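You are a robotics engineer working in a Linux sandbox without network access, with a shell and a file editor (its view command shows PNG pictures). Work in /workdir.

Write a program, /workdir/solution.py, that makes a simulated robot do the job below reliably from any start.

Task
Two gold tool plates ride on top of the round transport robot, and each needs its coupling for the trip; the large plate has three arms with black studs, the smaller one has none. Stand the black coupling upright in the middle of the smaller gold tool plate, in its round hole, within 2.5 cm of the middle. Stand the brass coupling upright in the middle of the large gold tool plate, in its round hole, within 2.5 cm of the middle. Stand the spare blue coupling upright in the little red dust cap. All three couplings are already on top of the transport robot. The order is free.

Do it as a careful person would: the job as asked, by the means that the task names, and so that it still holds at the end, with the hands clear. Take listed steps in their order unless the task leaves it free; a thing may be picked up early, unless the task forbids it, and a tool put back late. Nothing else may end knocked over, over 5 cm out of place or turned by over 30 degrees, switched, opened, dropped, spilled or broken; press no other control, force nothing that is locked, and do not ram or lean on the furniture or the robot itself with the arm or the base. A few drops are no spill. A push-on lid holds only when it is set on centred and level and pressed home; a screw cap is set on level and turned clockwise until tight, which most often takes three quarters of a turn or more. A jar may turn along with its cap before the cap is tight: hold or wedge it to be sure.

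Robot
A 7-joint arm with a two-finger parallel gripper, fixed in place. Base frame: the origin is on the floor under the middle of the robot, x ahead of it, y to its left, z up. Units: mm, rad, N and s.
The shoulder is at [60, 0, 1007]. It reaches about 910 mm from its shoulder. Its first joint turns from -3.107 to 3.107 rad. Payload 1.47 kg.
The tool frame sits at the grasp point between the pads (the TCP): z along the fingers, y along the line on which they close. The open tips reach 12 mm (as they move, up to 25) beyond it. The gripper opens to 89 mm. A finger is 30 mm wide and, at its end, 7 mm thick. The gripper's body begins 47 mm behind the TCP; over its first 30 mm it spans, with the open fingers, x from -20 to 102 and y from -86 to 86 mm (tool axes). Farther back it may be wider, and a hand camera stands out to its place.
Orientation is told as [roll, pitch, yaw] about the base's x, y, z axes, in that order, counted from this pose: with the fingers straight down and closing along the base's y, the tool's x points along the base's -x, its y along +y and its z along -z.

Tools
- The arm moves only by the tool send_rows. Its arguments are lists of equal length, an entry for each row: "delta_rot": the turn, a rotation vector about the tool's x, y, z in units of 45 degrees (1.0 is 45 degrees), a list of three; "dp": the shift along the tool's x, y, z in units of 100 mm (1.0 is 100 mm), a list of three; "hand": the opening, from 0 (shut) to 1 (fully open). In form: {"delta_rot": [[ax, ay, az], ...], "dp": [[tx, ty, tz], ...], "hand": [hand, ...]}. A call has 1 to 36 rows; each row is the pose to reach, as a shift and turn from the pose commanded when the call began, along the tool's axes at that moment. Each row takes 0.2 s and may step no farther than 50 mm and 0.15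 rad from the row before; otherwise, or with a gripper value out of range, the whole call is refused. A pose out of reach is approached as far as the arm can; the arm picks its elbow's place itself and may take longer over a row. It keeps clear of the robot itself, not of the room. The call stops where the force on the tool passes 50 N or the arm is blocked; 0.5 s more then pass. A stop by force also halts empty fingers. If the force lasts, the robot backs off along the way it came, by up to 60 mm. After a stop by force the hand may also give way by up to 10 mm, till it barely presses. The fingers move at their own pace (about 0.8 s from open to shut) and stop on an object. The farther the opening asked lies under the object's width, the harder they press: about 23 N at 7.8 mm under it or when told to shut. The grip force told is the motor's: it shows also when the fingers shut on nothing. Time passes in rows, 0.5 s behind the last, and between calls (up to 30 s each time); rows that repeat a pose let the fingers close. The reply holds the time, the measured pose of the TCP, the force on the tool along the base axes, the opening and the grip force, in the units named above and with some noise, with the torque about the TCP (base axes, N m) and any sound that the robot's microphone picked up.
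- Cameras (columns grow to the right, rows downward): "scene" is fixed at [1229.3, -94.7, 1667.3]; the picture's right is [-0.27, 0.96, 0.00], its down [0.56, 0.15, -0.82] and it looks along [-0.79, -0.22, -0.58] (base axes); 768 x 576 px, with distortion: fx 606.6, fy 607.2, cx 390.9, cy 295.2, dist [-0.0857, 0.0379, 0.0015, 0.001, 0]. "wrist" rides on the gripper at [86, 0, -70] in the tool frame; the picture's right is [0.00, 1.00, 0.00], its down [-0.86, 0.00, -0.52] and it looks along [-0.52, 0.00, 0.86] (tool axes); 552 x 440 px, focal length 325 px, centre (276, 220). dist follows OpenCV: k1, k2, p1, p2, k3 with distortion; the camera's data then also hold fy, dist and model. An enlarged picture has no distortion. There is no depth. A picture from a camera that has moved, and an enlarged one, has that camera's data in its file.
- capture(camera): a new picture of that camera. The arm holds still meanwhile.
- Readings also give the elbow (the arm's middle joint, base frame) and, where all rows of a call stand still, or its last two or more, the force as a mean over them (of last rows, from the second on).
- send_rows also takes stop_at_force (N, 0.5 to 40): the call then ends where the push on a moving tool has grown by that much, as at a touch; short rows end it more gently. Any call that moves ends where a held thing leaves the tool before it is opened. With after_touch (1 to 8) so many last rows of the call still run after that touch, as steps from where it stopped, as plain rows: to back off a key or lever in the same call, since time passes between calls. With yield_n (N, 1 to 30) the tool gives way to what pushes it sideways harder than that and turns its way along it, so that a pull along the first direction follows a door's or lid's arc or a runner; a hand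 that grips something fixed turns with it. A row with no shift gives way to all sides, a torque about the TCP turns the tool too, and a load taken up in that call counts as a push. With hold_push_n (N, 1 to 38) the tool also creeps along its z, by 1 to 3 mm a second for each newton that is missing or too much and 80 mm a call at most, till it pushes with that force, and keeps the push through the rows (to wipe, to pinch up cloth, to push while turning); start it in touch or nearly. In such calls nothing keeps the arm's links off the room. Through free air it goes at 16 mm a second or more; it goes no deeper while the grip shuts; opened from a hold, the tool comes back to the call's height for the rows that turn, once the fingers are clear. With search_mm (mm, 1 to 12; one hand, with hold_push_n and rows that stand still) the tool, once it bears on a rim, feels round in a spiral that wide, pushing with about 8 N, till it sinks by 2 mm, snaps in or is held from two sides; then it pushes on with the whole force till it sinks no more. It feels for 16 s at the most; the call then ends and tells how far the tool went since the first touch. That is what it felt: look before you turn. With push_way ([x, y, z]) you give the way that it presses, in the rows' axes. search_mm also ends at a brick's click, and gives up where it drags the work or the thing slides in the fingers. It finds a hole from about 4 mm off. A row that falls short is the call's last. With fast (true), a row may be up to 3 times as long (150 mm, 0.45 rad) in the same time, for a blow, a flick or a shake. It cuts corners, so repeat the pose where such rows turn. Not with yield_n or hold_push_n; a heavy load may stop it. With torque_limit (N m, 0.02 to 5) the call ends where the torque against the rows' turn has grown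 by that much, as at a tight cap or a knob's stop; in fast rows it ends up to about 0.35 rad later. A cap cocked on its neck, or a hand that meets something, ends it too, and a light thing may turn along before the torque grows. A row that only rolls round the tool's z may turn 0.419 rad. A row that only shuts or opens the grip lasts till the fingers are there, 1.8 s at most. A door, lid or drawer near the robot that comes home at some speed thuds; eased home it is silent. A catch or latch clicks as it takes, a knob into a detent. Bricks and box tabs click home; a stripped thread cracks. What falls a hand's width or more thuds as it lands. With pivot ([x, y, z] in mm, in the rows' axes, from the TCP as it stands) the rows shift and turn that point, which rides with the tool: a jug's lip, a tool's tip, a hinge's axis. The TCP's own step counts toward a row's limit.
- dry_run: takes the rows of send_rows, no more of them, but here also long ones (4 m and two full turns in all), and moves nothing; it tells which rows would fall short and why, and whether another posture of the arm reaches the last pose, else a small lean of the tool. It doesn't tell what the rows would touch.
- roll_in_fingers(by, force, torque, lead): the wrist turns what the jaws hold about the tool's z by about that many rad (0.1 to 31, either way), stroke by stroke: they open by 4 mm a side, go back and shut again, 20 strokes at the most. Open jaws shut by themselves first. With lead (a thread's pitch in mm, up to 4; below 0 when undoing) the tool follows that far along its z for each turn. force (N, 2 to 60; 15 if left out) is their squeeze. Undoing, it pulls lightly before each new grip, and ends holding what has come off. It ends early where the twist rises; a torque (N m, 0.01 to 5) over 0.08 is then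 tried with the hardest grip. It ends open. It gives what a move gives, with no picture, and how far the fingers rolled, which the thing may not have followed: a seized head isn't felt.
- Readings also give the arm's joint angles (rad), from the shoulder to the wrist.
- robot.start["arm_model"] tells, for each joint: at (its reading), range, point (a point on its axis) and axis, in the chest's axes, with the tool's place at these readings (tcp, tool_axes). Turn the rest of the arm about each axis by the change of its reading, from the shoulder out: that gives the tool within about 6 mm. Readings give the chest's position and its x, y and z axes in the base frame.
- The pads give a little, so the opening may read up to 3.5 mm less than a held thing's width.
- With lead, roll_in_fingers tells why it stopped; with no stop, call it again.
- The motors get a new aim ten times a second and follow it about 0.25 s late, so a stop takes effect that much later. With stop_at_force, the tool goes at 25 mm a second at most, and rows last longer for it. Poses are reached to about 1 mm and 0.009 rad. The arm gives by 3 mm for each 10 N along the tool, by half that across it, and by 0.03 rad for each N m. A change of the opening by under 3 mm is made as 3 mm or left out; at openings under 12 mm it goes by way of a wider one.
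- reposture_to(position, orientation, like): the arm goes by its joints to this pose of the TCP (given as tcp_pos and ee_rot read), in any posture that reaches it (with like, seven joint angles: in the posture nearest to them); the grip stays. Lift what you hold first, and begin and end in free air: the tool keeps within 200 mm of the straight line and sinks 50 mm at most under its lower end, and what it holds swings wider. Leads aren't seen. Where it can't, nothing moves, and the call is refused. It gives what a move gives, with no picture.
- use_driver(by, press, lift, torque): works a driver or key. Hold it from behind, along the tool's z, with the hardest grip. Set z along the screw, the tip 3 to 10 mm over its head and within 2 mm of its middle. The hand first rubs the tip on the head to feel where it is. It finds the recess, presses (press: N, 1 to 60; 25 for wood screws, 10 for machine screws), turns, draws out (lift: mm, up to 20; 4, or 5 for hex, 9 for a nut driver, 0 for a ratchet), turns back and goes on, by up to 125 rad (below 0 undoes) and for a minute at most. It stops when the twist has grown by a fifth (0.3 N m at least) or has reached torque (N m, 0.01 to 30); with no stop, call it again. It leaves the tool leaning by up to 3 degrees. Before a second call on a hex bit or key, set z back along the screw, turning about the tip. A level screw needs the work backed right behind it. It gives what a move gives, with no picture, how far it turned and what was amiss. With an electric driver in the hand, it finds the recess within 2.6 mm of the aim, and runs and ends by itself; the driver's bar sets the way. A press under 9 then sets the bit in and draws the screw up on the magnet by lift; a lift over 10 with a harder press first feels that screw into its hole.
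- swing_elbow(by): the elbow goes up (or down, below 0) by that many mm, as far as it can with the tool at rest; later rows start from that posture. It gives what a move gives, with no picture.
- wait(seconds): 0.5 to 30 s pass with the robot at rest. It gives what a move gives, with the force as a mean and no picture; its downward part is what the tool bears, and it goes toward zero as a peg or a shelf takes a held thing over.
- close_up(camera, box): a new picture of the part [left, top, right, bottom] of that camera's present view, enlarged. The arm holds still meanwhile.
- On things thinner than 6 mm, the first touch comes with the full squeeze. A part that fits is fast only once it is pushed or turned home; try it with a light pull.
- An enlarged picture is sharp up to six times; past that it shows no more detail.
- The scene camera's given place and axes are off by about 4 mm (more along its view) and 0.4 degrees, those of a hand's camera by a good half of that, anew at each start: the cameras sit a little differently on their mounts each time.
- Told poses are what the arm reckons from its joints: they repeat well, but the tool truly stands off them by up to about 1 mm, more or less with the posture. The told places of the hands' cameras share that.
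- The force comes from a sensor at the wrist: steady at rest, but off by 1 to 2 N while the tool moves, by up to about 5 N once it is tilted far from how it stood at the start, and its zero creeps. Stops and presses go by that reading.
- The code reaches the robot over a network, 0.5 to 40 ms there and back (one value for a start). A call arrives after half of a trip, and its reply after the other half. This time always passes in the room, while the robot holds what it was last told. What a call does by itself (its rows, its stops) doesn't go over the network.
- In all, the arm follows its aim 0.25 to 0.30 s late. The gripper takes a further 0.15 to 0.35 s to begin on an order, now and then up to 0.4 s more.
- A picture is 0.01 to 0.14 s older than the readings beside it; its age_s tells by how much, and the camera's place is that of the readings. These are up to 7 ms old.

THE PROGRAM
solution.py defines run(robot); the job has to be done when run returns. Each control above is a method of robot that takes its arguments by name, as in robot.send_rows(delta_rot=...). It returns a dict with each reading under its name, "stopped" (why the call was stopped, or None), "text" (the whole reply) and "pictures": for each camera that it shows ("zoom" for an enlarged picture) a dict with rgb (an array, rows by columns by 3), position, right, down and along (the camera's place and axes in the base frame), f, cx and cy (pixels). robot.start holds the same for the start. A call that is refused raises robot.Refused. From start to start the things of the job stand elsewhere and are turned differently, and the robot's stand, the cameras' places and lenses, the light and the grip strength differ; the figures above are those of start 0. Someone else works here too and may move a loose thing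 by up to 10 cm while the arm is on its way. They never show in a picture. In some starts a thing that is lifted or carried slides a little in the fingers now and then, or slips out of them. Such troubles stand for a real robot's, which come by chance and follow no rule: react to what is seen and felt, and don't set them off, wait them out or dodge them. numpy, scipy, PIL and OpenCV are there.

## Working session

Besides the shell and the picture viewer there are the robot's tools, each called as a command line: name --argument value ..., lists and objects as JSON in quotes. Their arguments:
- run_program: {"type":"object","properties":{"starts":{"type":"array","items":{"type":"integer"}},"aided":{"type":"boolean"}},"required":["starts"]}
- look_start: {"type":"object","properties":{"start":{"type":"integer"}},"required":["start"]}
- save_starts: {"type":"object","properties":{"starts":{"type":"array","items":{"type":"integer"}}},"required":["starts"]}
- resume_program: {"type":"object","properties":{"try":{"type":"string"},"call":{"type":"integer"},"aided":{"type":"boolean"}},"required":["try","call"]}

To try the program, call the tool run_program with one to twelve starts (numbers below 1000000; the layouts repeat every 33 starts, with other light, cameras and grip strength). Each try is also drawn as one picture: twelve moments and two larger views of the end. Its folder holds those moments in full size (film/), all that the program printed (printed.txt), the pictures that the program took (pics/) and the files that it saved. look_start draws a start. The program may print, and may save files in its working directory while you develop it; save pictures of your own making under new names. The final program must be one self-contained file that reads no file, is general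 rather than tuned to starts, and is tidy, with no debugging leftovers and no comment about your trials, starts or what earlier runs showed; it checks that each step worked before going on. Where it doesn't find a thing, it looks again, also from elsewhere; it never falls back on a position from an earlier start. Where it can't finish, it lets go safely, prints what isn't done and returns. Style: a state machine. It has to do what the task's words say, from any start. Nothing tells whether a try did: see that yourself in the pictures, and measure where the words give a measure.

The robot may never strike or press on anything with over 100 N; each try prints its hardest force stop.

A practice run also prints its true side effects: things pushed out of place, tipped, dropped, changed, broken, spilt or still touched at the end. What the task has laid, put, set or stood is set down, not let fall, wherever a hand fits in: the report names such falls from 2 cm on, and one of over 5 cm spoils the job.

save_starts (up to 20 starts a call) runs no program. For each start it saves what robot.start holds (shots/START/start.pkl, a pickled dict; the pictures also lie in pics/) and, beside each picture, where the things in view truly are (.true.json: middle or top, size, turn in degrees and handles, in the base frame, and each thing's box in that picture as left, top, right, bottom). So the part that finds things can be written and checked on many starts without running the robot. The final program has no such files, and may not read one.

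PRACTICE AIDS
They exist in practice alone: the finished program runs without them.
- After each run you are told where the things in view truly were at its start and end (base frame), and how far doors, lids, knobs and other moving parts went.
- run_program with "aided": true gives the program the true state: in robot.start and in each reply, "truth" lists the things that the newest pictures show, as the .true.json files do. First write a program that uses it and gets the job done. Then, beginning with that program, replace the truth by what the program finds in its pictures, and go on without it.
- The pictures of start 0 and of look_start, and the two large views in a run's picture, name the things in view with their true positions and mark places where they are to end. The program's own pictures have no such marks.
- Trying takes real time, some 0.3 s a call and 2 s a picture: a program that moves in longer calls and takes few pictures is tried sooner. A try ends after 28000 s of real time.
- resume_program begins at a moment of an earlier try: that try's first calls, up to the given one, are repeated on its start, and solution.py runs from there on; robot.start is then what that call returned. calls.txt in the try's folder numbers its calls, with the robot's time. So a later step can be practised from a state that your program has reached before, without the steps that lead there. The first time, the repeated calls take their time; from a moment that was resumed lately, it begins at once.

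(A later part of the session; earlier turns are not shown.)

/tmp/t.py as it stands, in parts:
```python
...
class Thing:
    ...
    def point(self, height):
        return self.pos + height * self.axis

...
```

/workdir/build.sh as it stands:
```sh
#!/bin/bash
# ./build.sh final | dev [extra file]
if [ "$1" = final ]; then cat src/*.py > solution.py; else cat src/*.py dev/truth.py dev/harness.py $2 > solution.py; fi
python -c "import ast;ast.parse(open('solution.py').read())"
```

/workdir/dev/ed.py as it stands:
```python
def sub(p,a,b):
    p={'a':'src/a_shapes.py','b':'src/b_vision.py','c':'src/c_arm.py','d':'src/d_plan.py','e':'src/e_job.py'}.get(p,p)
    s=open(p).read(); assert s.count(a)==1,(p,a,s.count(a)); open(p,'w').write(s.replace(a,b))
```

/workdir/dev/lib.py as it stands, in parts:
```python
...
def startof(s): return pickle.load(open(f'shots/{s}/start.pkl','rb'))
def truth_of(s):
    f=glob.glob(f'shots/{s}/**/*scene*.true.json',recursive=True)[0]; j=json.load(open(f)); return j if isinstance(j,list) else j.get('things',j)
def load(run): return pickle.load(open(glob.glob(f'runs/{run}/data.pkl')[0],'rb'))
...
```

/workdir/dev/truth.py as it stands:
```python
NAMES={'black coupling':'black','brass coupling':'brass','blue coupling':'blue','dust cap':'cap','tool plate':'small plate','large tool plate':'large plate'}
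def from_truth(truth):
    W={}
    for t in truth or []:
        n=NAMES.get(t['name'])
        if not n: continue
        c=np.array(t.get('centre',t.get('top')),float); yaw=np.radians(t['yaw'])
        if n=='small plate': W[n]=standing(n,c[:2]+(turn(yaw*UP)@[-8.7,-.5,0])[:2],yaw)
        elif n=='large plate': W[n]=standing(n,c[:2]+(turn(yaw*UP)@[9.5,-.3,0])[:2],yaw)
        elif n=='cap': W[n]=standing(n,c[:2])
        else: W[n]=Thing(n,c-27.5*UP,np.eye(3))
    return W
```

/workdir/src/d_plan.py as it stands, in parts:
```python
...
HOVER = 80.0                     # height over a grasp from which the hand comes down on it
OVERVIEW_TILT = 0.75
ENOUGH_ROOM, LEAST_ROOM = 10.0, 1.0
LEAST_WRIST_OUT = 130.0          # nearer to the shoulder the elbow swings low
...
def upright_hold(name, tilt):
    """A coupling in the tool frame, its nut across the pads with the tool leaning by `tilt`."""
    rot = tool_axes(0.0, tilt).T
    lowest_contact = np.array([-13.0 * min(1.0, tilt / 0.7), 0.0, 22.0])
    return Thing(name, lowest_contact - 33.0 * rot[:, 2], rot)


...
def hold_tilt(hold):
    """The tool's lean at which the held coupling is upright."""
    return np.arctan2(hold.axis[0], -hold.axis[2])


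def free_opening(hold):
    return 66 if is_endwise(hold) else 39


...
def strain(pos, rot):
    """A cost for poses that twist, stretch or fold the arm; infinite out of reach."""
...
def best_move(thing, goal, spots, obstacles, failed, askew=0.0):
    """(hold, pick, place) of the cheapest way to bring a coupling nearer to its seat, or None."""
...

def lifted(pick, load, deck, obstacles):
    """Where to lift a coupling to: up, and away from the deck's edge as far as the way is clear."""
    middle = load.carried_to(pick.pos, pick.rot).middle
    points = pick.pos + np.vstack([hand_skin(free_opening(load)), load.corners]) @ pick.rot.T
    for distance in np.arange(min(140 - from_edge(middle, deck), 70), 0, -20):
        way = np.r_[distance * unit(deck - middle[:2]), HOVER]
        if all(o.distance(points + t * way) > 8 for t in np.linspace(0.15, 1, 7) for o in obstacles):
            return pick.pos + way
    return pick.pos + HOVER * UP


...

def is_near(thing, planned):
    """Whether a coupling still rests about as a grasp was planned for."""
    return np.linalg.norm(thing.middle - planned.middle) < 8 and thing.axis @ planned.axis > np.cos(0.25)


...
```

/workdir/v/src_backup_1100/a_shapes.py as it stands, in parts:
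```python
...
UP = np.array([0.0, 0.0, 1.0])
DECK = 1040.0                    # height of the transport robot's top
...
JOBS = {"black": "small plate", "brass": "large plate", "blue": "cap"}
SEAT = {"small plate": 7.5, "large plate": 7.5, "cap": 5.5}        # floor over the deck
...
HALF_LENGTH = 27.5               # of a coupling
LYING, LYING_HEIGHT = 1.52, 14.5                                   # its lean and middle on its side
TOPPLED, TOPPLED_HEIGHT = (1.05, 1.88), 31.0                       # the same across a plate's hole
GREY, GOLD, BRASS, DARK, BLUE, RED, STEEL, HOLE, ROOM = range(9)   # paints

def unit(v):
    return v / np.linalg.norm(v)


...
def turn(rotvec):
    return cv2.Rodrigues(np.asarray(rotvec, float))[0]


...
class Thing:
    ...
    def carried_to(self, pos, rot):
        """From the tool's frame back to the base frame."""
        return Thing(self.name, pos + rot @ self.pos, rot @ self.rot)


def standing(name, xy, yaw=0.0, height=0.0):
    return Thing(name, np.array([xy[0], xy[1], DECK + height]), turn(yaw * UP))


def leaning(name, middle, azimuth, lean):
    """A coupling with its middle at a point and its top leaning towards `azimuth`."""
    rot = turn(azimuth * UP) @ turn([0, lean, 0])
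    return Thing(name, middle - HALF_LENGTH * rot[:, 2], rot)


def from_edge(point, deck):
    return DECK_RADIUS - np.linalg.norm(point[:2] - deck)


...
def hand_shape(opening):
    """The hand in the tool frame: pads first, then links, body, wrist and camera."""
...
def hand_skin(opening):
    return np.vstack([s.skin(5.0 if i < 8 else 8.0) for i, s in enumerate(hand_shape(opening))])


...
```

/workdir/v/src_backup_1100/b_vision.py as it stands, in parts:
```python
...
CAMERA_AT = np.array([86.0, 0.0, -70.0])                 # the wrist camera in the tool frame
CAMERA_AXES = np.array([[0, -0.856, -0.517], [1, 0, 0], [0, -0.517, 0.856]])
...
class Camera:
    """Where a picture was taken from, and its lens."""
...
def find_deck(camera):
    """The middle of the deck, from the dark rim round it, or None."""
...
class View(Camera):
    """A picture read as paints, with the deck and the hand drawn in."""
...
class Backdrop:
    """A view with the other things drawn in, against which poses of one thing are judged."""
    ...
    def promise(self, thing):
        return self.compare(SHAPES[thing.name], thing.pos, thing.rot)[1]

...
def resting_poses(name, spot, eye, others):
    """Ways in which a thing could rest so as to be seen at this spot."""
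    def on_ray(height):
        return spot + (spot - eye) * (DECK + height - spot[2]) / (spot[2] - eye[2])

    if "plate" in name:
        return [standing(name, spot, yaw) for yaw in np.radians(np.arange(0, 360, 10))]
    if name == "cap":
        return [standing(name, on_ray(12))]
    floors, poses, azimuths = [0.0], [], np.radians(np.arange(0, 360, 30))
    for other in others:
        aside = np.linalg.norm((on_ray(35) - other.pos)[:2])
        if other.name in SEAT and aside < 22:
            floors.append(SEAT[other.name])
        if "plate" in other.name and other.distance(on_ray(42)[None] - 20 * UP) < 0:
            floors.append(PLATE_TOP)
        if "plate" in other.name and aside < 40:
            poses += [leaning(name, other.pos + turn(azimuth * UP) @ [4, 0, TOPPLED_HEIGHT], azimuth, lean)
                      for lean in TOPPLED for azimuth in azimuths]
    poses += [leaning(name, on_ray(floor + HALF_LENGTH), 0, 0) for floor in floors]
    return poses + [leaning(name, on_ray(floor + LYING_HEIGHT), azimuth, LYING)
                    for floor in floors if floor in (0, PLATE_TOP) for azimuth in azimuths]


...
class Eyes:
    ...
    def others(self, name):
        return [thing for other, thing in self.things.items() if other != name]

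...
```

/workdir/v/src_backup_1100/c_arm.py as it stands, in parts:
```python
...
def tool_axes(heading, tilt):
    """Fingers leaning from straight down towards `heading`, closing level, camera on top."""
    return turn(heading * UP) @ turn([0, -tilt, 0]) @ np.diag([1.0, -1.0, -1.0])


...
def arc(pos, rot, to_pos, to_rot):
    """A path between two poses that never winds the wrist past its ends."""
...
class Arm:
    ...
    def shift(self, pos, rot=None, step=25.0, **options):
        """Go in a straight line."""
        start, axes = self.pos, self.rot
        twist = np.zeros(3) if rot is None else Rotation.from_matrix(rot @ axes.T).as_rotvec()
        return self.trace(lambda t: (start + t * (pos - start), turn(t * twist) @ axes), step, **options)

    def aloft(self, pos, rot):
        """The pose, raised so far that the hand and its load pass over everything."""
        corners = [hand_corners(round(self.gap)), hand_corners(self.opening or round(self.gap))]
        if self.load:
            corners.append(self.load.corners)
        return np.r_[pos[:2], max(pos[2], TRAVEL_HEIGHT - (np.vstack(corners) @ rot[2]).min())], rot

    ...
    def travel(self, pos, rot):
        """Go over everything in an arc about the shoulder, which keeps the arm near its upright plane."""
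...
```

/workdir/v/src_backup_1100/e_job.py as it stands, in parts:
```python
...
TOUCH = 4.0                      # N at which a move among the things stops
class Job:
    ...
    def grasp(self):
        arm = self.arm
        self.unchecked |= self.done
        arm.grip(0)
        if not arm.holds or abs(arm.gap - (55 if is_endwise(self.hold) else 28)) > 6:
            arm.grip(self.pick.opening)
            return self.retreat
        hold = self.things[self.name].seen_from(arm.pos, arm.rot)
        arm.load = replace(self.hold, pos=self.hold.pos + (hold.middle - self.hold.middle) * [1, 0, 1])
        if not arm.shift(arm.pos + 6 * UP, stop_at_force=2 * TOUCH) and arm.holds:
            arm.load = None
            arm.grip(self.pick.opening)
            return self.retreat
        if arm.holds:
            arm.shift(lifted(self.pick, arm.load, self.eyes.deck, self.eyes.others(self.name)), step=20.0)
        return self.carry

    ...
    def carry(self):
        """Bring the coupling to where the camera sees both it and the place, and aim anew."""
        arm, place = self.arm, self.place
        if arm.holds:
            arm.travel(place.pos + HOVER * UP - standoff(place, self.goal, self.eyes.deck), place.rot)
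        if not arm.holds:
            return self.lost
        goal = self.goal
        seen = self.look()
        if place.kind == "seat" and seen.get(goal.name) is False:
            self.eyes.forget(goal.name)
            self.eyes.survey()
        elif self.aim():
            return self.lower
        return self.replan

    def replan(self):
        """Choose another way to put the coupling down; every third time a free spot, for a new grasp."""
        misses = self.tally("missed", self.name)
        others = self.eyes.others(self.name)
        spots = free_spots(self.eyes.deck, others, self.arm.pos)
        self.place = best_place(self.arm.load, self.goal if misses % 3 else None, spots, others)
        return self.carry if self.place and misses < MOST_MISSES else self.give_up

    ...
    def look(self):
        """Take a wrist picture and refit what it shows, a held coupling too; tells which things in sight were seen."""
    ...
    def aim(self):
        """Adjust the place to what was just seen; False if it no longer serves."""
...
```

```bash
cd /workdir && python - <<'E'
exec(open('dev/ed.py').read())
sub('a',"""LYING, LYING_HEIGHT = 1.52, 14.5                                   # its lean and middle on its side
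TOPPLED, TOPPLED_HEIGHT = (1.05, 1.88), 31.0                       # the same across a plate's hole
""","""LYING, LYING_HEIGHT = 1.52, 14.5                                   # its lean and middle on its side
TOPPLED = ((0.75, 10, 35), (1.05, 4, 31), (1.88, 4, 31))           # lean, middle aside and up, in a plate's hole
""")
sub('b',"""            poses += [leaning(name, other.pos + turn(azimuth * UP) @ [4, 0, TOPPLED_HEIGHT], azimuth, lean)
                      for lean in TOPPLED for azimuth in azimuths]
""","""            poses += [leaning(name, other.pos + turn(azimuth * UP) @ [out, 0, height], azimuth, lean)
                      for lean, out, height in TOPPLED for azimuth in azimuths]
""")
s=open('src/d_plan.py').read()
i=s.index('def lifted('); j=s.index('def is_near(')
s=s[:i]+'''def is_clear(way, rot, load, obstacles):
    """Whether the hand and its load touch nothing on straight lines through these points."""
    points = np.vstack([hand_skin(free_opening(load)), load.corners]) @ rot.T
    stations = np.vstack([np.linspace(start, end, 8)[1:] for start, end in zip(way, way[1:])])
    return all(o.distance(station + points) > 8 for station in stations for o in obstacles)


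def lifted(pick, load, deck, obstacles):
    """Where to lift a coupling to: up, and away from the deck's edge as far as the way is clear."""
    middle = load.carried_to(pick.pos, pick.rot).middle
    for distance in np.arange(min(140 - from_edge(middle, deck), 70), 0, -20):
        pos = pick.pos + np.r_[distance * unit(deck - middle[:2]), HOVER]
        if is_clear([pick.pos, pos], pick.rot, load, obstacles):
            return pos
    return pick.pos + HOVER * UP


def hazard(point, deck, obstacles):
    """A cost for holding a coupling over this point: near the deck's edge or over another thing."""
    room = min((o.distance(np.r_[point[:2], DECK + 5][None]) for o in obstacles), default=np.inf)
    return 2 * max(0, 1 - from_edge(point, deck) / 100) ** 2 + np.clip(1.5 - room / 30, 0, 1)


def standoff(place, pos, rot, load, deck, obstacles):
    """Where to stop on the way to a place: short of a seat or beside it, for the camera to see it past the load."""
    over = place.pos + HOVER * UP
    if place.kind != "seat":
        return over
    aside = place.rot[:, 1]
    ahead = np.cross(UP, aside)
    short = np.interp(hold_tilt(load), [0.5, 0.95, 1.25], [55, 85, 135])
    stops = [over - short * np.cos(angle) * ahead + 90 * np.sin(angle) * aside
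             for angle in np.radians([0, -45, 45, -90, 90])]

    def cost(stop):
        path = arc(pos, rot, stop, place.rot)
        below = [load.carried_to(*path(t)).middle for t in np.linspace(0.1, 1, 10)]
        return np.average([hazard(point, deck, obstacles) for point in below], weights=[1] * 9 + [4])
    return min((stop for stop in stops if strain(stop - HOVER * UP, place.rot) < np.inf), key=cost, default=over)


'''+s[j:]
open('src/d_plan.py','w').write(s)
sub('e',"""            arm.travel(place.pos + HOVER * UP - standoff(place, self.goal, self.eyes.deck), place.rot)
""","""            others = self.eyes.others(self.name)
            arm.travel(standoff(place, arm.pos, arm.rot, arm.load, self.eyes.deck, others), place.rot)
""")
sub('e',"""        arm = self.arm
        arrived = (arm.shift(*arm.aloft(self.place.pos, self.place.rot))
                   and arm.shift(self.place.pos + 28 * UP, stop_at_force=TOUCH))
        if arrived and arm.holds:
            self.look()
            if self.aim() and arm.shift(self.place.pos + 28 * UP, self.place.rot, stop_at_force=TOUCH):
""","""        arm, above, rot = self.arm, self.place.pos + POISED * UP, self.place.rot
        beside = np.r_[arm.pos[:2], above[2]]
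        if is_clear([arm.pos, beside, above], rot, arm.load, self.eyes.others(self.name)):
            turned = arm.shift(beside, rot, stop_at_force=TOUCH)
        else:
            turned = arm.shift(*arm.aloft(above, rot))
        if turned and arm.shift(above, stop_at_force=TOUCH) and arm.holds:
            self.look()
            if self.aim() and arm.shift(self.place.pos + POISED * UP, self.place.rot, stop_at_force=TOUCH):
""")
sub('d',"""OVERVIEW_TILT = 0.75
""","""POISED = 28.0                    # height over a place at which the hand takes its last aim
OVERVIEW_TILT = 0.75
""")
E
cat dev/t_plan.py; cat dev/t_chain.py | head -40
```

```text
exec(open('dev/lib.py').read())
rng=np.random.default_rng(int(sys.argv[2]) if len(sys.argv)>2 else 0)
def desc(m):
    if not m: return 'NONE'
    h,a,b=m; return f"{'END' if is_endwise(h) else ''}t{np.degrees(hold_tilt(h)):.0f} pick {a.cost:.0f} {np.degrees(stance(a.pos,a.rot)[3:]).round().astype(int)} {b.kind} {b.cost:.0f} {np.degrees(stance(b.pos,b.rot)[3:]).round().astype(int)}"
for s in range(33):
    W=from_truth(truth_of(s)); deck=find_deck(Camera(startof(s)['pictures']['scene'])); out=''; t=time.time()
    if sys.argv[1]=='up':
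        for n,g in JOBS.items():
            obs=[w for k,w in W.items() if k!=n]; m=best_move(W[n],W[g],free_spots(deck,obs,W[n].pos),obs,[])
            out+=f" | t{np.degrees(hold_tilt(m[0])):.0f} {m[1].cost:2.0f} {m[2].kind} {m[2].cost:2.0f}"; W[n]=standing(n,W[g].pos,0,SEAT[g])
        print(s,out,round(time.time()-t,1))
    else:
        n=list(JOBS)[s%3]; obs=[w for k,w in W.items() if k!=n]
        while 1:
            c=W[n].pos+np.r_[rng.normal(0,70,2),LYING_HEIGHT]; az=rng.uniform(-np.pi,np.pi); th=leaning(n,c,az,LYING)
            pts=th.pos+np.vstack([x.corners for x in SHAPES[n]])@th.rot.T; d=min(o.distance(pts) for o in obs)
            if d>0 and np.linalg.norm(c[:2]-deck)<330: break
        m=best_move(th,W[JOBS[n]],free_spots(deck,obs,c),obs,[])
        print(s,f"r{radius(c):.0f} az{np.degrees(wrap(az-bearing(c))):.0f} gap{min(d,99):.0f}",desc(m),round(time.time()-t,1))
exec(open('dev/lib.py').read())
rng=np.random.default_rng(int(sys.argv[1])); C=Counter()
for s in list(range(33))*int(sys.argv[2]):
    W=from_truth(truth_of(s)); deck=find_deck(Camera(startof(s)['pictures']['scene']))
    n=list(JOBS)[rng.integers(3)]; obs=[w for k,w in W.items() if k!=n]
    while 1:
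        f=rng.uniform(0,.8)**2; c=W[n].pos*(1-f)+f*W[JOBS[n]].pos+np.r_[rng.normal(0,45,2),LYING_HEIGHT]; th=leaning(n,c,rng.uniform(-np.pi,np.pi),LYING)
        if rng.random()<.06: th=leaning(n,np.r_[c[:2],DECK+27.5],0,np.pi-.01)
        d=min(o.distance(th.corners) for o in obs)
        if d>0 and from_edge(c,deck)>10: break
    out=f"{s} {n} r{radius(c):.0f} az{np.degrees(wrap(th.azimuth-bearing(c))):.0f} lean{np.degrees(th.lean):.0f} gap{min(d,99):.0f}:"; kinds=[]; worst=0; failed=[]
    for k in range(6):
        spots=free_spots(deck,obs,th.pos); m=kinds[-1:]==['stand'] and best_move(th,W[JOBS[n]],[],obs,failed)
        for a in (0,.35,.7) if th.lean>.15 else (0,): m=m or best_move(th,W[JOBS[n]],spots,obs,failed,a)
        if not m: kinds.append('NONE'); break
        h,p,q=m; kinds.append(q.kind); worst=max(worst,p.cost); out+=f" | t{np.degrees(hold_tilt(h)):.0f} {p.cost:.0f} {q.kind} {q.cost:.0f}"
        if q.kind=='seat': break
        th=h.carried_to(q.pos,q.rot); th=leaning(n,th.middle,th.azimuth,LYING if q.kind=='lay' else 0)
        if q.kind=='lay': failed.append(p)
    C[' '.join(kinds)]+=1
    if len(kinds)>2 or kinds[-1]!='seat' or worst>20: print(out,kinds[-1])
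print(C)
```

```bash
cd /workdir && python - <<'E'
exec(open('dev/ed.py').read())
sub('d',"""    short = np.interp(hold_tilt(load), [0.5, 0.95, 1.25], [55, 85, 135])
    stops = [over - short * np.cos(angle) * ahead + 90 * np.sin(angle) * aside
             for angle in np.radians([0, -45, 45, -90, 90])]
""","""    middle = over - np.interp(hold_tilt(load), [0.5, 0.95, 1.25], [0, 30, 80]) * ahead
    stops = [middle - 55 * np.cos(angle) * ahead + 80 * np.sin(angle) * aside
             for angle in np.radians([0, -45, 45, -90, 90])]
""")
E
cat > /tmp/a.py <<'E'
exec(open('dev/lib.py').read())
for tilt in np.radians([10,20,30,40,50,60,70]):
    load=upright_hold('blue',tilt); cap=standing('cap',[500,0]); rot=tool_axes(0,tilt); pos=cap.pos+5.5*UP-rot@load.pos
    over=pos+80*UP; aside=rot[:,1]; ahead=np.cross(UP,aside); middle = over - np.interp(hold_tilt(load), [0.5, 0.95, 1.25], [0, 30, 80]) * ahead
    out=[]
    for p in [middle - 55 * np.cos(angle) * ahead + 80 * np.sin(angle) * aside for angle in np.radians([0,45,90])]+[over,pos+28*UP]:
        ax=rot@CAMERA_AXES
        pic=dict(rgb=np.full((440,552,3),128,np.uint8),right=ax[:,0],down=ax[:,1],along=ax[:,2],position=p+rot@CAMERA_AT,f=325,cx=276,cy=220)
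        v=View(pic,np.array([500.,0]),(hand_shape(30)[:8],p,rot)); b=Backdrop(v,[load.carried_to(p,rot)]); b0=Backdrop(View(pic,np.array([500.,0])),[])
        out.append(f'{b.promise(cap)/b0.promise(cap):.2f}')
    print(round(np.degrees(tilt)),out)
E
python /tmp/a.py
cat > /tmp/b.py <<'E'
exec(open('dev/lib.py').read())
for s in range(33):
    W=from_truth(truth_of(s)); deck=find_deck(Camera(startof(s)['pictures']['scene'])); out=''
    for n,g in JOBS.items():
        obs=[w for k,w in W.items() if k!=n]; h,p,q=best_move(W[n],W[g],[],obs,[]); t=time.time()
        a=lifted(p,h,deck,obs); b=standoff(q,a,p.rot,h,deck,obs); d=b-q.pos; path=arc(a,p.rot,b,q.rot)
        dmin=min(np.linalg.norm((h.carried_to(*path(t)).middle-W['cap'].pos)[:2]) for t in np.linspace(0,1,30))
        above=q.pos+28*UP; low=is_clear([b,np.r_[b[:2],above[2]],above],q.rot,h,obs)
        out+=f" | t{np.degrees(hold_tilt(h)):.0f} {d@np.cross(UP,q.rot[:,1]):4.0f},{d@q.rot[:,1]:3.0f} e{from_edge(h.carried_to(b,q.rot).middle,deck):3.0f} cap{dmin:3.0f} {'L' if low else '-'} {time.time()-t:.1f}"; W[n]=standing(n,W[g].pos,0,SEAT[g])
    print(f'{s:2}',out)
E
python /tmp/b.py
```

```text
10 ['1.00', '1.00', '1.00', '1.00', '0.61']
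20 ['1.00', '1.00', '1.00', '0.86', '0.48']
30 ['1.00', '1.00', '1.00', '0.52', '0.31']
40 ['1.00', '1.00', '0.99', '0.10', '0.10']
50 ['1.00', '0.95', '0.93', '0.00', '0.00']
60 ['1.00', '0.91', '0.91', '0.43', '0.28']
70 ['1.00', '0.88', '0.90', '0.81', '0.48']
 0  | t45  -58, 57 e249 cap 45 - 0.1 | t40  -52, 57 e106 cap327 - 0.1 | t10  -39, 57 e257 cap 69 L 0.0
 1  | t50  -64,-57 e107 cap185 - 0.1 | t40  -68,  0 e227 cap192 - 0.1 | t10  -39, 57 e170 cap 69 L 0.1
 2  | t45  -58, 57 e236 cap 76 - 0.1 | t55  -32, 80 e 66 cap118 - 0.1 | t10  -39,-57 e172 cap 69 L 0.0
 3  | t50  -64,-57 e 90 cap 57 - 0.1 | t40  -68, -0 e167 cap279 - 0.1 | t25  -39,-57 e146 cap 65 L 0.1
 4  | t45  -58, 57 e163 cap141 - 0.0 | t40  -13,-80 e284 cap107 - 0.1 | t10    0,-80 e160 cap 78 L 0.0
 5  | t45  -58, 57 e194 cap252 - 0.1 | t60  -85, 57 e198 cap198 - 0.1 | t10    0, 80 e 56 cap 80 L 0.0
 6  | t45  -74, -0 e194 cap 94 - 0.0 | t60  -85,-57 e225 cap138 - 0.1 | t20  -39,-57 e244 cap 67 L 0.1
 7  | t35  -62, -0 e233 cap185 - 0.0 | t50  -64,-57 e199 cap243 - 0.1 | t10    0, 80 e121 cap 80 L 0.0
 8  | t30   -2, 80 e234 cap 78 - 0.1 | t50  -64,-57 e246 cap 53 - 0.1 | t10  -39, 57 e197 cap 69 L 0.1
 9  | t40  -52, 57 e239 cap217 - 0.1 | t35  -46,-57 e213 cap120 - 0.1 | t10    0, 80 e 46 cap 56 L 0.0
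10  | t35  -62,  0 e 92 cap 94 - 0.1 | t55  -71,-57 e258 cap 78 - 0.1 | t10   -0, 80 e 93 cap 74 L 0.0
11  | t40  -52, 57 e176 cap243 - 0.1 | t45  -58, 57 e143 cap351 - 0.1 | t10    0, 80 e101 cap 80 L 0.0
12  | t30  -40, 57 e305 cap209 - 0.0 | t35  -46,-57 e198 cap156 - 0.1 | t10  -39,-57 e109 cap 69 L 0.0
13  | t55  -71,-57 e232 cap 81 - 0.1 | t10   -0,-80 e170 cap 80 - 0.0 | t10  -39, 57 e173 cap 62 L 0.1
14  | t45  -58, 57 e262 cap 74 - 0.1 | t35  -62,  0 e115 cap322 - 0.1 | t10    0,-80 e 73 cap 80 L 0.0
15  | t60  -85, 57 e231 cap 61 - 0.1 | t50  -64, 57 e155 cap188 - 0.1 | t10  -39, 57 e170 cap 69 L 0.1
16  | t50  -25,-80 e172 cap126 - 0.0 | t10   -0,-80 e210 cap160 - 0.1 | t30  -40, 57 e124 cap 70 L 0.1
17  | t45  -19, 80 e164 cap123 - 0.1 | t30   -2, 80 e153 cap315 - 0.1 | t10   -0, 80 e 77 cap 63 L 0.0
18  | t50  -25,-80 e264 cap132 - 0.1 | t10   -0,-80 e142 cap356 - 0.1 | t40  -68, -0 e176 cap 68 L 0.0
19  | t30  -40,-57 e181 cap119 - 0.1 | t55  -87, -0 e222 cap127 - 0.0 | t15   -0, 80 e 52 cap 78 L 0.1
20  | t40  -52, 57 e169 cap 88 - 0.1 | t45  -58, 57 e168 cap301 - 0.1 | t10   -0,-80 e 84 cap 77 L 0.1
21  | t60  -85, 57 e205 cap266 - 0.1 | t50  -64,-57 e229 cap125 - 0.1 | t10    0, 80 e102 cap 80 L 0.0
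22  | t50  -64,-57 e142 cap154 - 0.1 | t50  -64,-57 e258 cap194 - 0.1 | t10  -39,-57 e136 cap 69 L 0.0
23  | t30   -2, 80 e322 cap234 - 0.1 | t40  -52,-57 e175 cap190 - 0.1 | t10  -39, 57 e164 cap 69 L 0.1
24  | t35  -46, 57 e165 cap109 - 0.1 | t10  -55, -0 e120 cap 90 - 0.1 | t10    0,-80 e 55 cap 77 L 0.0
25  | t40  -13,-80 e219 cap 29 - 0.1 | t10   -0,-80 e164 cap141 - 0.1 | t10  -39, 57 e200 cap 69 L 0.1
26  | t40  -52,-57 e229 cap 91 - 0.1 | t15  -55,  0 e196 cap129 - 0.1 | t10    0, 80 e 59 cap 64 L 0.0
27  | t40  -52,-57 e104 cap 55 - 0.1 | t50  -64,-57 e241 cap 82 - 0.1 | t10  -39, 57 e198 cap 69 L 0.0
28  | t55  -71, 57 e200 cap176 - 0.1 | t30  -57, -0 e171 cap213 - 0.1 | t10    0, 80 e134 cap 68 L 0.0
29  | t35  -46, 57 e264 cap131 - 0.1 | t10  -39,-57 e188 cap240 - 0.1 | t10  -39, 57 e192 cap 69 L 0.1
30  | t30  -57, -0 e 72 cap 85 - 0.1 | t10   -0,-80 e191 cap 71 - 0.1 | t10  -39,-57 e161 cap 65 L 0.1
31  | t50  -25, 80 e210 cap142 - 0.1 | t60  -85, 57 e130 cap200 - 0.1 | t10    0,-80 e 30 cap 77 L 0.0
32  | t50  -64,-57 e 74 cap201 - 0.1 | t45  -58, 57 e325 cap238 - 0.1 | t10    0,-80 e 53 cap 80 L 0.0
```

```bash
cd /workdir && ./build.sh dev
```

```text
(no output)
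```

run_program --starts '[32,46,47,48,49,50,51,52,53,54,55,56]' --aided true

```text
start 32: the program ran to its end; ended at 146 s after 100 calls; force stops 0; side effects: none; picture: runs/021_start32/film.png
truly, at the start (base frame, mm): black coupling middle [365.0, -452.0, 1067.0], turned 40.0 degrees; tool plate middle [493.0, -601.0, 1070.0], turned 136.0 degrees; brass coupling middle [373.0, -512.0, 1067.0], turned -127.0 degrees; large tool plate middle [314.0, -692.0, 1070.0], turned -48.0 degrees; blue coupling middle [275.0, -436.0, 1067.0], turned -89.0 degrees; dust cap top [180.0, -372.0, 1044.0], turned 139.0 degrees; dust cap middle [180.0, -372.0, 1049.0], turned 139.0 degrees
truly, at the end (base frame, mm): black coupling middle [498.0, -606.0, 1075.0], turned 42.0 degrees; tool plate middle [493.0, -601.0, 1070.0], turned 136.0 degrees; brass coupling middle [319.0, -699.0, 1075.0], turned -171.0 degrees; large tool plate middle [314.0, -692.0, 1070.0], turned -48.0 degrees; blue coupling middle [178.0, -372.0, 1073.0], turned -97.0 degrees; dust cap top [178.0, -372.0, 1044.0], turned 139.0 degrees; dust cap middle [178.0, -372.0, 1049.0], turned 139.0 degrees
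truly, parts that move: transport robot stop button slides from 0 (shut) to 8 (open) mm: 0 at the start, 0 to 0 on the way, 0 at the end
All three couplings stand in their places.

start 46: the program ran to its end; ended at 150 s after 101 calls; force stops 0; side effects: none; picture: runs/021_start46/film.png
truly, at the start (base frame, mm): black coupling middle [692.0, -115.0, 1067.0], turned -52.0 degrees; tool plate middle [729.0, -477.0, 1070.0], turned -42.0 degrees; brass coupling middle [553.0, -140.0, 1067.0], turned 44.0 degrees; large tool plate middle [406.0, -274.0, 1070.0], turned 48.0 degrees; blue coupling middle [524.0, -14.0, 1067.0], turned 67.0 degrees; dust cap top [615.0, -89.0, 1044.0], turned -153.0 degrees; dust cap middle [615.0, -89.0, 1049.0], turned -153.0 degrees
truly, at the end (base frame, mm): black coupling middle [723.0, -471.0, 1075.0], turned -77.0 degrees; tool plate middle [729.0, -477.0, 1070.0], turned -42.0 degrees; brass coupling middle [413.0, -269.0, 1075.0], turned 22.0 degrees; large tool plate middle [406.0, -274.0, 1070.0], turned 48.0 degrees; blue coupling middle [617.0, -89.0, 1073.0], turned 59.0 degrees; dust cap top [616.0, -89.0, 1044.0], turned -153.0 degrees; dust cap middle [616.0, -89.0, 1049.0], turned -153.0 degrees
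truly, parts that move: transport robot stop button slides from 0 (shut) to 8 (open) mm: 0 at the start, 0 to 0 on the way, 0 at the end
All three couplings stand in their places.

start 47: the program ran to its end; ended at 278 s after 174 calls; force stops 0; side effects: none; picture: runs/021_start47/film.png
truly, at the start (base frame, mm): black coupling middle [467.0, -215.0, 1067.0], turned -78.0 degrees; tool plate middle [802.0, -243.0, 1070.0], turned 81.0 degrees; brass coupling middle [440.0, -526.0, 1067.0], turned 70.0 degrees; large tool plate middle [572.0, -516.0, 1070.0], turned 90.0 degrees; blue coupling middle [575.0, -67.0, 1067.0], turned 116.0 degrees; dust cap top [423.0, -156.0, 1044.0], turned -20.0 degrees; dust cap middle [423.0, -156.0, 1049.0], turned -20.0 degrees; transport robot stop button middle [701.0, 104.0, 975.0], slid to 0.0 (shut 0.0, open 8.0)
truly, at the end (base frame, mm): black coupling middle [799.0, -250.0, 1075.0], turned -123.0 degrees; tool plate middle [802.0, -243.0, 1070.0], turned 81.0 degrees; brass coupling middle [572.0, -507.0, 1075.0], turned 110.0 degrees; large tool plate middle [572.0, -516.0, 1070.0], turned 90.0 degrees; blue coupling middle [424.0, -156.0, 1073.0], turned 100.0 degrees; dust cap top [424.0, -156.0, 1044.0], turned -20.0 degrees; dust cap middle [424.0, -156.0, 1049.0], turned -20.0 degrees
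truly, parts that move: transport robot stop button slides from 0 (shut) to 8 (open) mm: 0 at the start, 0 to 0 on the way, 0 at the end; transport robot power switch turns from 0 (shut) to 90 (open) degrees: 90 at the start, 90 to 90 on the way, 90 at the end; load booking button slides from 0 (shut) to 4 (open) mm: -0 at the start, -0 to -0 on the way, -0 at the end
All three couplings stand in their places.

start 48: the program ran to its end; ended at 164 s after 116 calls; force stops 0; side effects: none; picture: runs/021_start48/film.png
truly, at the start (base frame, mm): black coupling middle [275.0, -433.0, 1067.0], turned -38.0 degrees; tool plate middle [621.0, -625.0, 1070.0], turned -82.0 degrees; brass coupling middle [146.0, -796.0, 1067.0], turned 116.0 degrees; large tool plate middle [324.0, -764.0, 1070.0], turned -145.0 degrees; blue coupling middle [139.0, -547.0, 1067.0], turned -95.0 degrees; dust cap top [304.0, -549.0, 1044.0], turned 37.0 degrees; transport robot stop button middle [451.0, -246.0, 975.0], slid to 0.0 (shut 0.0, open 8.0)
truly, at the end (base frame, mm): black coupling middle [620.0, -617.0, 1075.0], turned 2.0 degrees; tool plate middle [621.0, -625.0, 1070.0], turned -82.0 degrees; brass coupling middle [318.0, -769.0, 1075.0], turned 127.0 degrees; large tool plate middle [324.0, -764.0, 1070.0], turned -145.0 degrees; blue coupling middle [305.0, -550.0, 1073.0], turned -67.0 degrees; dust cap top [304.0, -550.0, 1044.0], turned 37.0 degrees; dust cap middle [304.0, -550.0, 1049.0], turned 37.0 degrees; transport robot stop button middle [451.0, -246.0, 975.0], slid to 0.0 (shut 0.0, open 8.0)
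truly, parts that move: transport robot stop button slides from 0 (shut) to 8 (open) mm: 0 at the start, 0 to 0 on the way, 0 at the end
All three couplings stand in their places.

start 49: the program ran to its end; ended at 157 s after 108 calls; force stops 0; side effects: none; picture: runs/021_start49/film.png
truly, at the start (base frame, mm): black coupling middle [712.0, -284.0, 1067.0], turned 2.0 degrees; tool plate middle [542.0, -628.0, 1070.0], turned 98.0 degrees; brass coupling middle [594.0, -174.0, 1067.0], turned -177.0 degrees; large tool plate middle [386.0, -350.0, 1070.0], turned -20.0 degrees; blue coupling middle [402.0, -195.0, 1067.0], turned 173.0 degrees; dust cap top [752.0, -165.0, 1044.0], turned 85.0 degrees
truly, at the end (base frame, mm): black coupling middle [542.0, -635.0, 1075.0], turned -28.0 degrees; tool plate middle [542.0, -628.0, 1070.0], turned 98.0 degrees; brass coupling middle [396.0, -355.0, 1075.0], turned 144.0 degrees; large tool plate middle [386.0, -350.0, 1070.0], turned -20.0 degrees; blue coupling middle [752.0, -166.0, 1073.0], turned -171.0 degrees; dust cap top [752.0, -166.0, 1044.0], turned 86.0 degrees; dust cap middle [752.0, -166.0, 1049.0], turned 86.0 degrees
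truly, parts that move: transport robot stop button slides from 0 (shut) to 8 (open) mm: 0 at the start, 0 to 0 on the way, 0 at the end; transport robot power switch turns from 0 (shut) to 90 (open) degrees: 90 at the start, 90 to 90 on the way, 90 at the end
All three couplings stand in their places.

start 50: the program ran to its end; ended at 341 s after 227 calls; force stops 0; side effects: coupling tipped; coupling on the floor; picture: runs/021_start50/film.png
truly, at the start (base frame, mm): black coupling middle [496.0, 127.0, 1067.0], turned -61.0 degrees; tool plate middle [747.0, 410.0, 1070.0], turned 48.0 degrees; brass coupling middle [634.0, -49.0, 1067.0], turned -45.0 degrees; large tool plate middle [746.0, 75.0, 1070.0], turned 43.0 degrees; blue coupling middle [464.0, 233.0, 1067.0], turned 146.0 degrees; dust cap top [374.0, 134.0, 1044.0], turned 61.0 degrees; dust cap middle [374.0, 134.0, 1049.0], turned 61.0 degrees
truly, at the end (base frame, mm): black coupling middle [742.0, 404.0, 1075.0], turned -51.0 degrees; tool plate middle [747.0, 410.0, 1070.0], turned 48.0 degrees; brass coupling middle [754.0, 80.0, 1075.0], turned -38.0 degrees; large tool plate middle [746.0, 75.0, 1070.0], turned 43.0 degrees; dust cap top [374.0, 134.0, 1044.0], turned 61.0 degrees; dust cap middle [374.0, 134.0, 1049.0], turned 61.0 degrees
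truly, parts that move: transport robot power switch turns from 0 (shut) to 90 (open) degrees: 90 at the start, 90 to 90 on the way, 90 at the end; transport robot stop button slides from 0 (shut) to 8 (open) mm: 0 at the start, 0 to 0 on the way, 0 at the end
Not done: the blue coupling does not stand in the cap.

start 51: the program ran to its end; ended at 146 s after 99 calls; force stops 0; side effects: none; picture: runs/021_start51/film.png
truly, at the start (base frame, mm): black coupling middle [546.0, 627.0, 1067.0], turned -167.0 degrees; tool plate middle [671.0, 450.0, 1070.0], turned 13.0 degrees; brass coupling middle [284.0, 264.0, 1067.0], turned 56.0 degrees; large tool plate middle [460.0, 224.0, 1070.0], turned 169.0 degrees; blue coupling middle [531.0, 459.0, 1067.0], turned -109.0 degrees; dust cap top [418.0, 658.0, 1044.0], turned -146.0 degrees; transport robot power switch middle [173.0, 238.0, 835.0], turned to 90.0 degrees (shut 0.0, open 90.0); dust cap middle [418.0, 658.0, 1049.0], turned -146.0 degrees; load booking button middle [224.0, 187.0, 835.0], slid to -0.0 (shut 0.0, open 4.0)
truly, at the end (base frame, mm): black coupling middle [663.0, 448.0, 1075.0], turned -144.0 degrees; tool plate middle [671.0, 450.0, 1070.0], turned 13.0 degrees; brass coupling middle [451.0, 226.0, 1075.0], turned 51.0 degrees; large tool plate middle [460.0, 224.0, 1070.0], turned 169.0 degrees; blue coupling middle [418.0, 657.0, 1073.0], turned -97.0 degrees; dust cap top [418.0, 658.0, 1044.0], turned -146.0 degrees; dust cap middle [418.0, 658.0, 1049.0], turned -146.0 degrees
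truly, parts that move: transport robot power switch turns from 0 (shut) to 90 (open) degrees: 90 at the start, 90 to 90 on the way, 90 at the end; load booking button slides from 0 (shut) to 4 (open) mm: -0 at the start, -0 to -0 on the way, -0 at the end; transport robot stop button slides from 0 (shut) to 8 (open) mm: 0 at the start, 0 to 0 on the way, 0 at the end
All three couplings stand in their places.

start 52: the program ran to its end; ended at 151 s after 102 calls; force stops 0; side effects: none; picture: runs/021_start52/film.png
truly, at the start (base frame, mm): black coupling middle [271.0, -368.0, 1067.0], turned -114.0 degrees; tool plate middle [360.0, -616.0, 1070.0], turned 156.0 degrees; brass coupling middle [220.0, -439.0, 1067.0], turned -120.0 degrees; large tool plate middle [189.0, -819.0, 1070.0], turned 110.0 degrees; blue coupling middle [441.0, -501.0, 1067.0], turned 174.0 degrees; dust cap top [243.0, -314.0, 1044.0], turned 125.0 degrees; dust cap middle [243.0, -314.0, 1049.0], turned 125.0 degrees
truly, at the end (base frame, mm): black coupling middle [368.0, -620.0, 1075.0], turned -127.0 degrees; tool plate middle [360.0, -616.0, 1070.0], turned 156.0 degrees; brass coupling middle [187.0, -810.0, 1075.0], turned -126.0 degrees; large tool plate middle [189.0, -819.0, 1070.0], turned 110.0 degrees; blue coupling middle [245.0, -317.0, 1073.0], turned 174.0 degrees; dust cap top [244.0, -316.0, 1044.0], turned 125.0 degrees; dust cap middle [244.0, -316.0, 1049.0], turned 125.0 degrees
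truly, parts that move: transport robot stop button slides from 0 (shut) to 8 (open) mm: 0 at the start, 0 to 0 on the way, 0 at the end; transport robot power switch turns from 0 (shut) to 90 (open) degrees: 90 at the start, 90 to 90 on the way, 90 at the end; load booking button slides from 0 (shut) to 4 (open) mm: -0 at the start, -0 to -0 on the way, -0 at the end
All three couplings stand in their places.

start 53: the program ran to its end; ended at 160 s after 108 calls; force stops 0; side effects: none; picture: runs/021_start53/film.png
truly, at the start (base frame, mm): black coupling middle [414.0, 139.0, 1067.0], turned -59.0 degrees; tool plate middle [634.0, 508.0, 1070.0], turned 127.0 degrees; brass coupling middle [622.0, -10.0, 1067.0], turned 167.0 degrees; large tool plate middle [822.0, 167.0, 1070.0], turned 94.0 degrees; blue coupling middle [491.0, 375.0, 1067.0], turned 19.0 degrees; dust cap top [458.0, 284.0, 1044.0], turned -7.0 degrees; dust cap middle [458.0, 284.0, 1049.0], turned -7.0 degrees
truly, at the end (base frame, mm): black coupling middle [639.0, 501.0, 1075.0], turned -39.0 degrees; tool plate middle [634.0, 508.0, 1070.0], turned 127.0 degrees; brass coupling middle [821.0, 176.0, 1075.0], turned -179.0 degrees; large tool plate middle [822.0, 167.0, 1070.0], turned 94.0 degrees; blue coupling middle [458.0, 285.0, 1073.0], turned 16.0 degrees; dust cap top [458.0, 284.0, 1044.0], turned -7.0 degrees; dust cap middle [458.0, 284.0, 1049.0], turned -7.0 degrees
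truly, parts that move: transport robot stop button slides from 0 (shut) to 8 (open) mm: 0 at the start, 0 to 0 on the way, 0 at the end; transport robot power switch turns from 0 (shut) to 90 (open) degrees: 90 at the start, 90 to 90 on the way, 90 at the end; load booking button slides from 0 (shut) to 4 (open) mm: -0 at the start, -0 to -0 on the way, -0 at the end
All three couplings stand in their places.

start 54: the program ran to its end; ended at 149 s after 103 calls; force stops 0; side effects: none; picture: runs/021_start54/film.png
truly, at the start (base frame, mm): black coupling middle [705.0, -212.0, 1067.0], turned -9.0 degrees; tool plate middle [859.0, -255.0, 1070.0], turned -99.0 degrees; brass coupling middle [540.0, -207.0, 1067.0], turned 157.0 degrees; large tool plate middle [558.0, -509.0, 1070.0], turned 144.0 degrees; blue coupling middle [448.0, -169.0, 1067.0], turned -44.0 degrees; dust cap top [458.0, -113.0, 1044.0], turned 97.0 degrees; dust cap middle [458.0, -113.0, 1049.0], turned 97.0 degrees
truly, at the end (base frame, mm): black coupling middle [860.0, -246.0, 1075.0], turned -17.0 degrees; tool plate middle [859.0, -255.0, 1070.0], turned -99.0 degrees; brass coupling middle [551.0, -503.0, 1075.0], turned 100.0 degrees; large tool plate middle [558.0, -509.0, 1070.0], turned 144.0 degrees; blue coupling middle [459.0, -112.0, 1073.0], turned -35.0 degrees; dust cap top [458.0, -113.0, 1044.0], turned 98.0 degrees; dust cap middle [458.0, -113.0, 1049.0], turned 98.0 degrees
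truly, parts that move: transport robot stop button slides from 0 (shut) to 8 (open) mm: 0 at the start, 0 to 0 on the way, 0 at the end
All three couplings stand in their places.

start 55: the program ran to its end; ended at 143 s after 100 calls; force stops 0; side effects: none; picture: runs/021_start55/film.png
truly, at the start (base frame, mm): black coupling middle [570.0, -177.0, 1067.0], turned 1.0 degrees; tool plate middle [837.0, -172.0, 1070.0], turned 99.0 degrees; brass coupling middle [637.0, -283.0, 1067.0], turned -48.0 degrees; large tool plate middle [732.0, -445.0, 1070.0], turned 174.0 degrees; blue coupling middle [525.0, -123.0, 1067.0], turned 49.0 degrees; dust cap top [444.0, -265.0, 1044.0], turned -80.0 degrees; dust cap middle [444.0, -265.0, 1049.0], turned -80.0 degrees
truly, at the end (base frame, mm): black coupling middle [838.0, -182.0, 1075.0], turned 26.0 degrees; tool plate middle [837.0, -172.0, 1070.0], turned 99.0 degrees; brass coupling middle [722.0, -444.0, 1075.0], turned -46.0 degrees; large tool plate middle [732.0, -445.0, 1070.0], turned 174.0 degrees; blue coupling middle [444.0, -265.0, 1073.0], turned 31.0 degrees; dust cap top [444.0, -265.0, 1044.0], turned -80.0 degrees; dust cap middle [444.0, -265.0, 1049.0], turned -80.0 degrees
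truly, parts that move: transport robot stop button slides from 0 (shut) to 8 (open) mm: 0 at the start, 0 to 0 on the way, 0 at the end
All three couplings stand in their places.

start 56: the program ran to its end; ended at 212 s after 135 calls; force stops 0; side effects: none; picture: runs/021_start56/film.png
truly, at the start (base frame, mm): black coupling middle [475.0, 106.0, 1067.0], turned 68.0 degrees; tool plate middle [675.0, 353.0, 1070.0], turned 46.0 degrees; brass coupling middle [392.0, 185.0, 1067.0], turned -136.0 degrees; large tool plate middle [811.0, 58.0, 1070.0], turned 42.0 degrees; blue coupling middle [521.0, 213.0, 1067.0], turned 128.0 degrees; dust cap top [472.0, 392.0, 1044.0], turned -133.0 degrees; dust cap middle [472.0, 392.0, 1049.0], turned -133.0 degrees
truly, at the end (base frame, mm): black coupling middle [669.0, 347.0, 1075.0], turned 64.0 degrees; tool plate middle [675.0, 353.0, 1070.0], turned 46.0 degrees; brass coupling middle [818.0, 64.0, 1075.0], turned 180.0 degrees; large tool plate middle [811.0, 58.0, 1070.0], turned 42.0 degrees; blue coupling middle [473.0, 391.0, 1073.0], turned -21.0 degrees; dust cap top [472.0, 391.0, 1044.0], turned -133.0 degrees; dust cap middle [472.0, 391.0, 1049.0], turned -133.0 degrees
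truly, parts that move: transport robot power switch turns from 0 (shut) to 90 (open) degrees: 90 at the start, 90 to 90 on the way, 90 at the end; transport robot stop button slides from 0 (shut) to 8 (open) mm: 0 at the start, 0 to 0 on the way, 0 at the end
All three couplings stand in their places.
```

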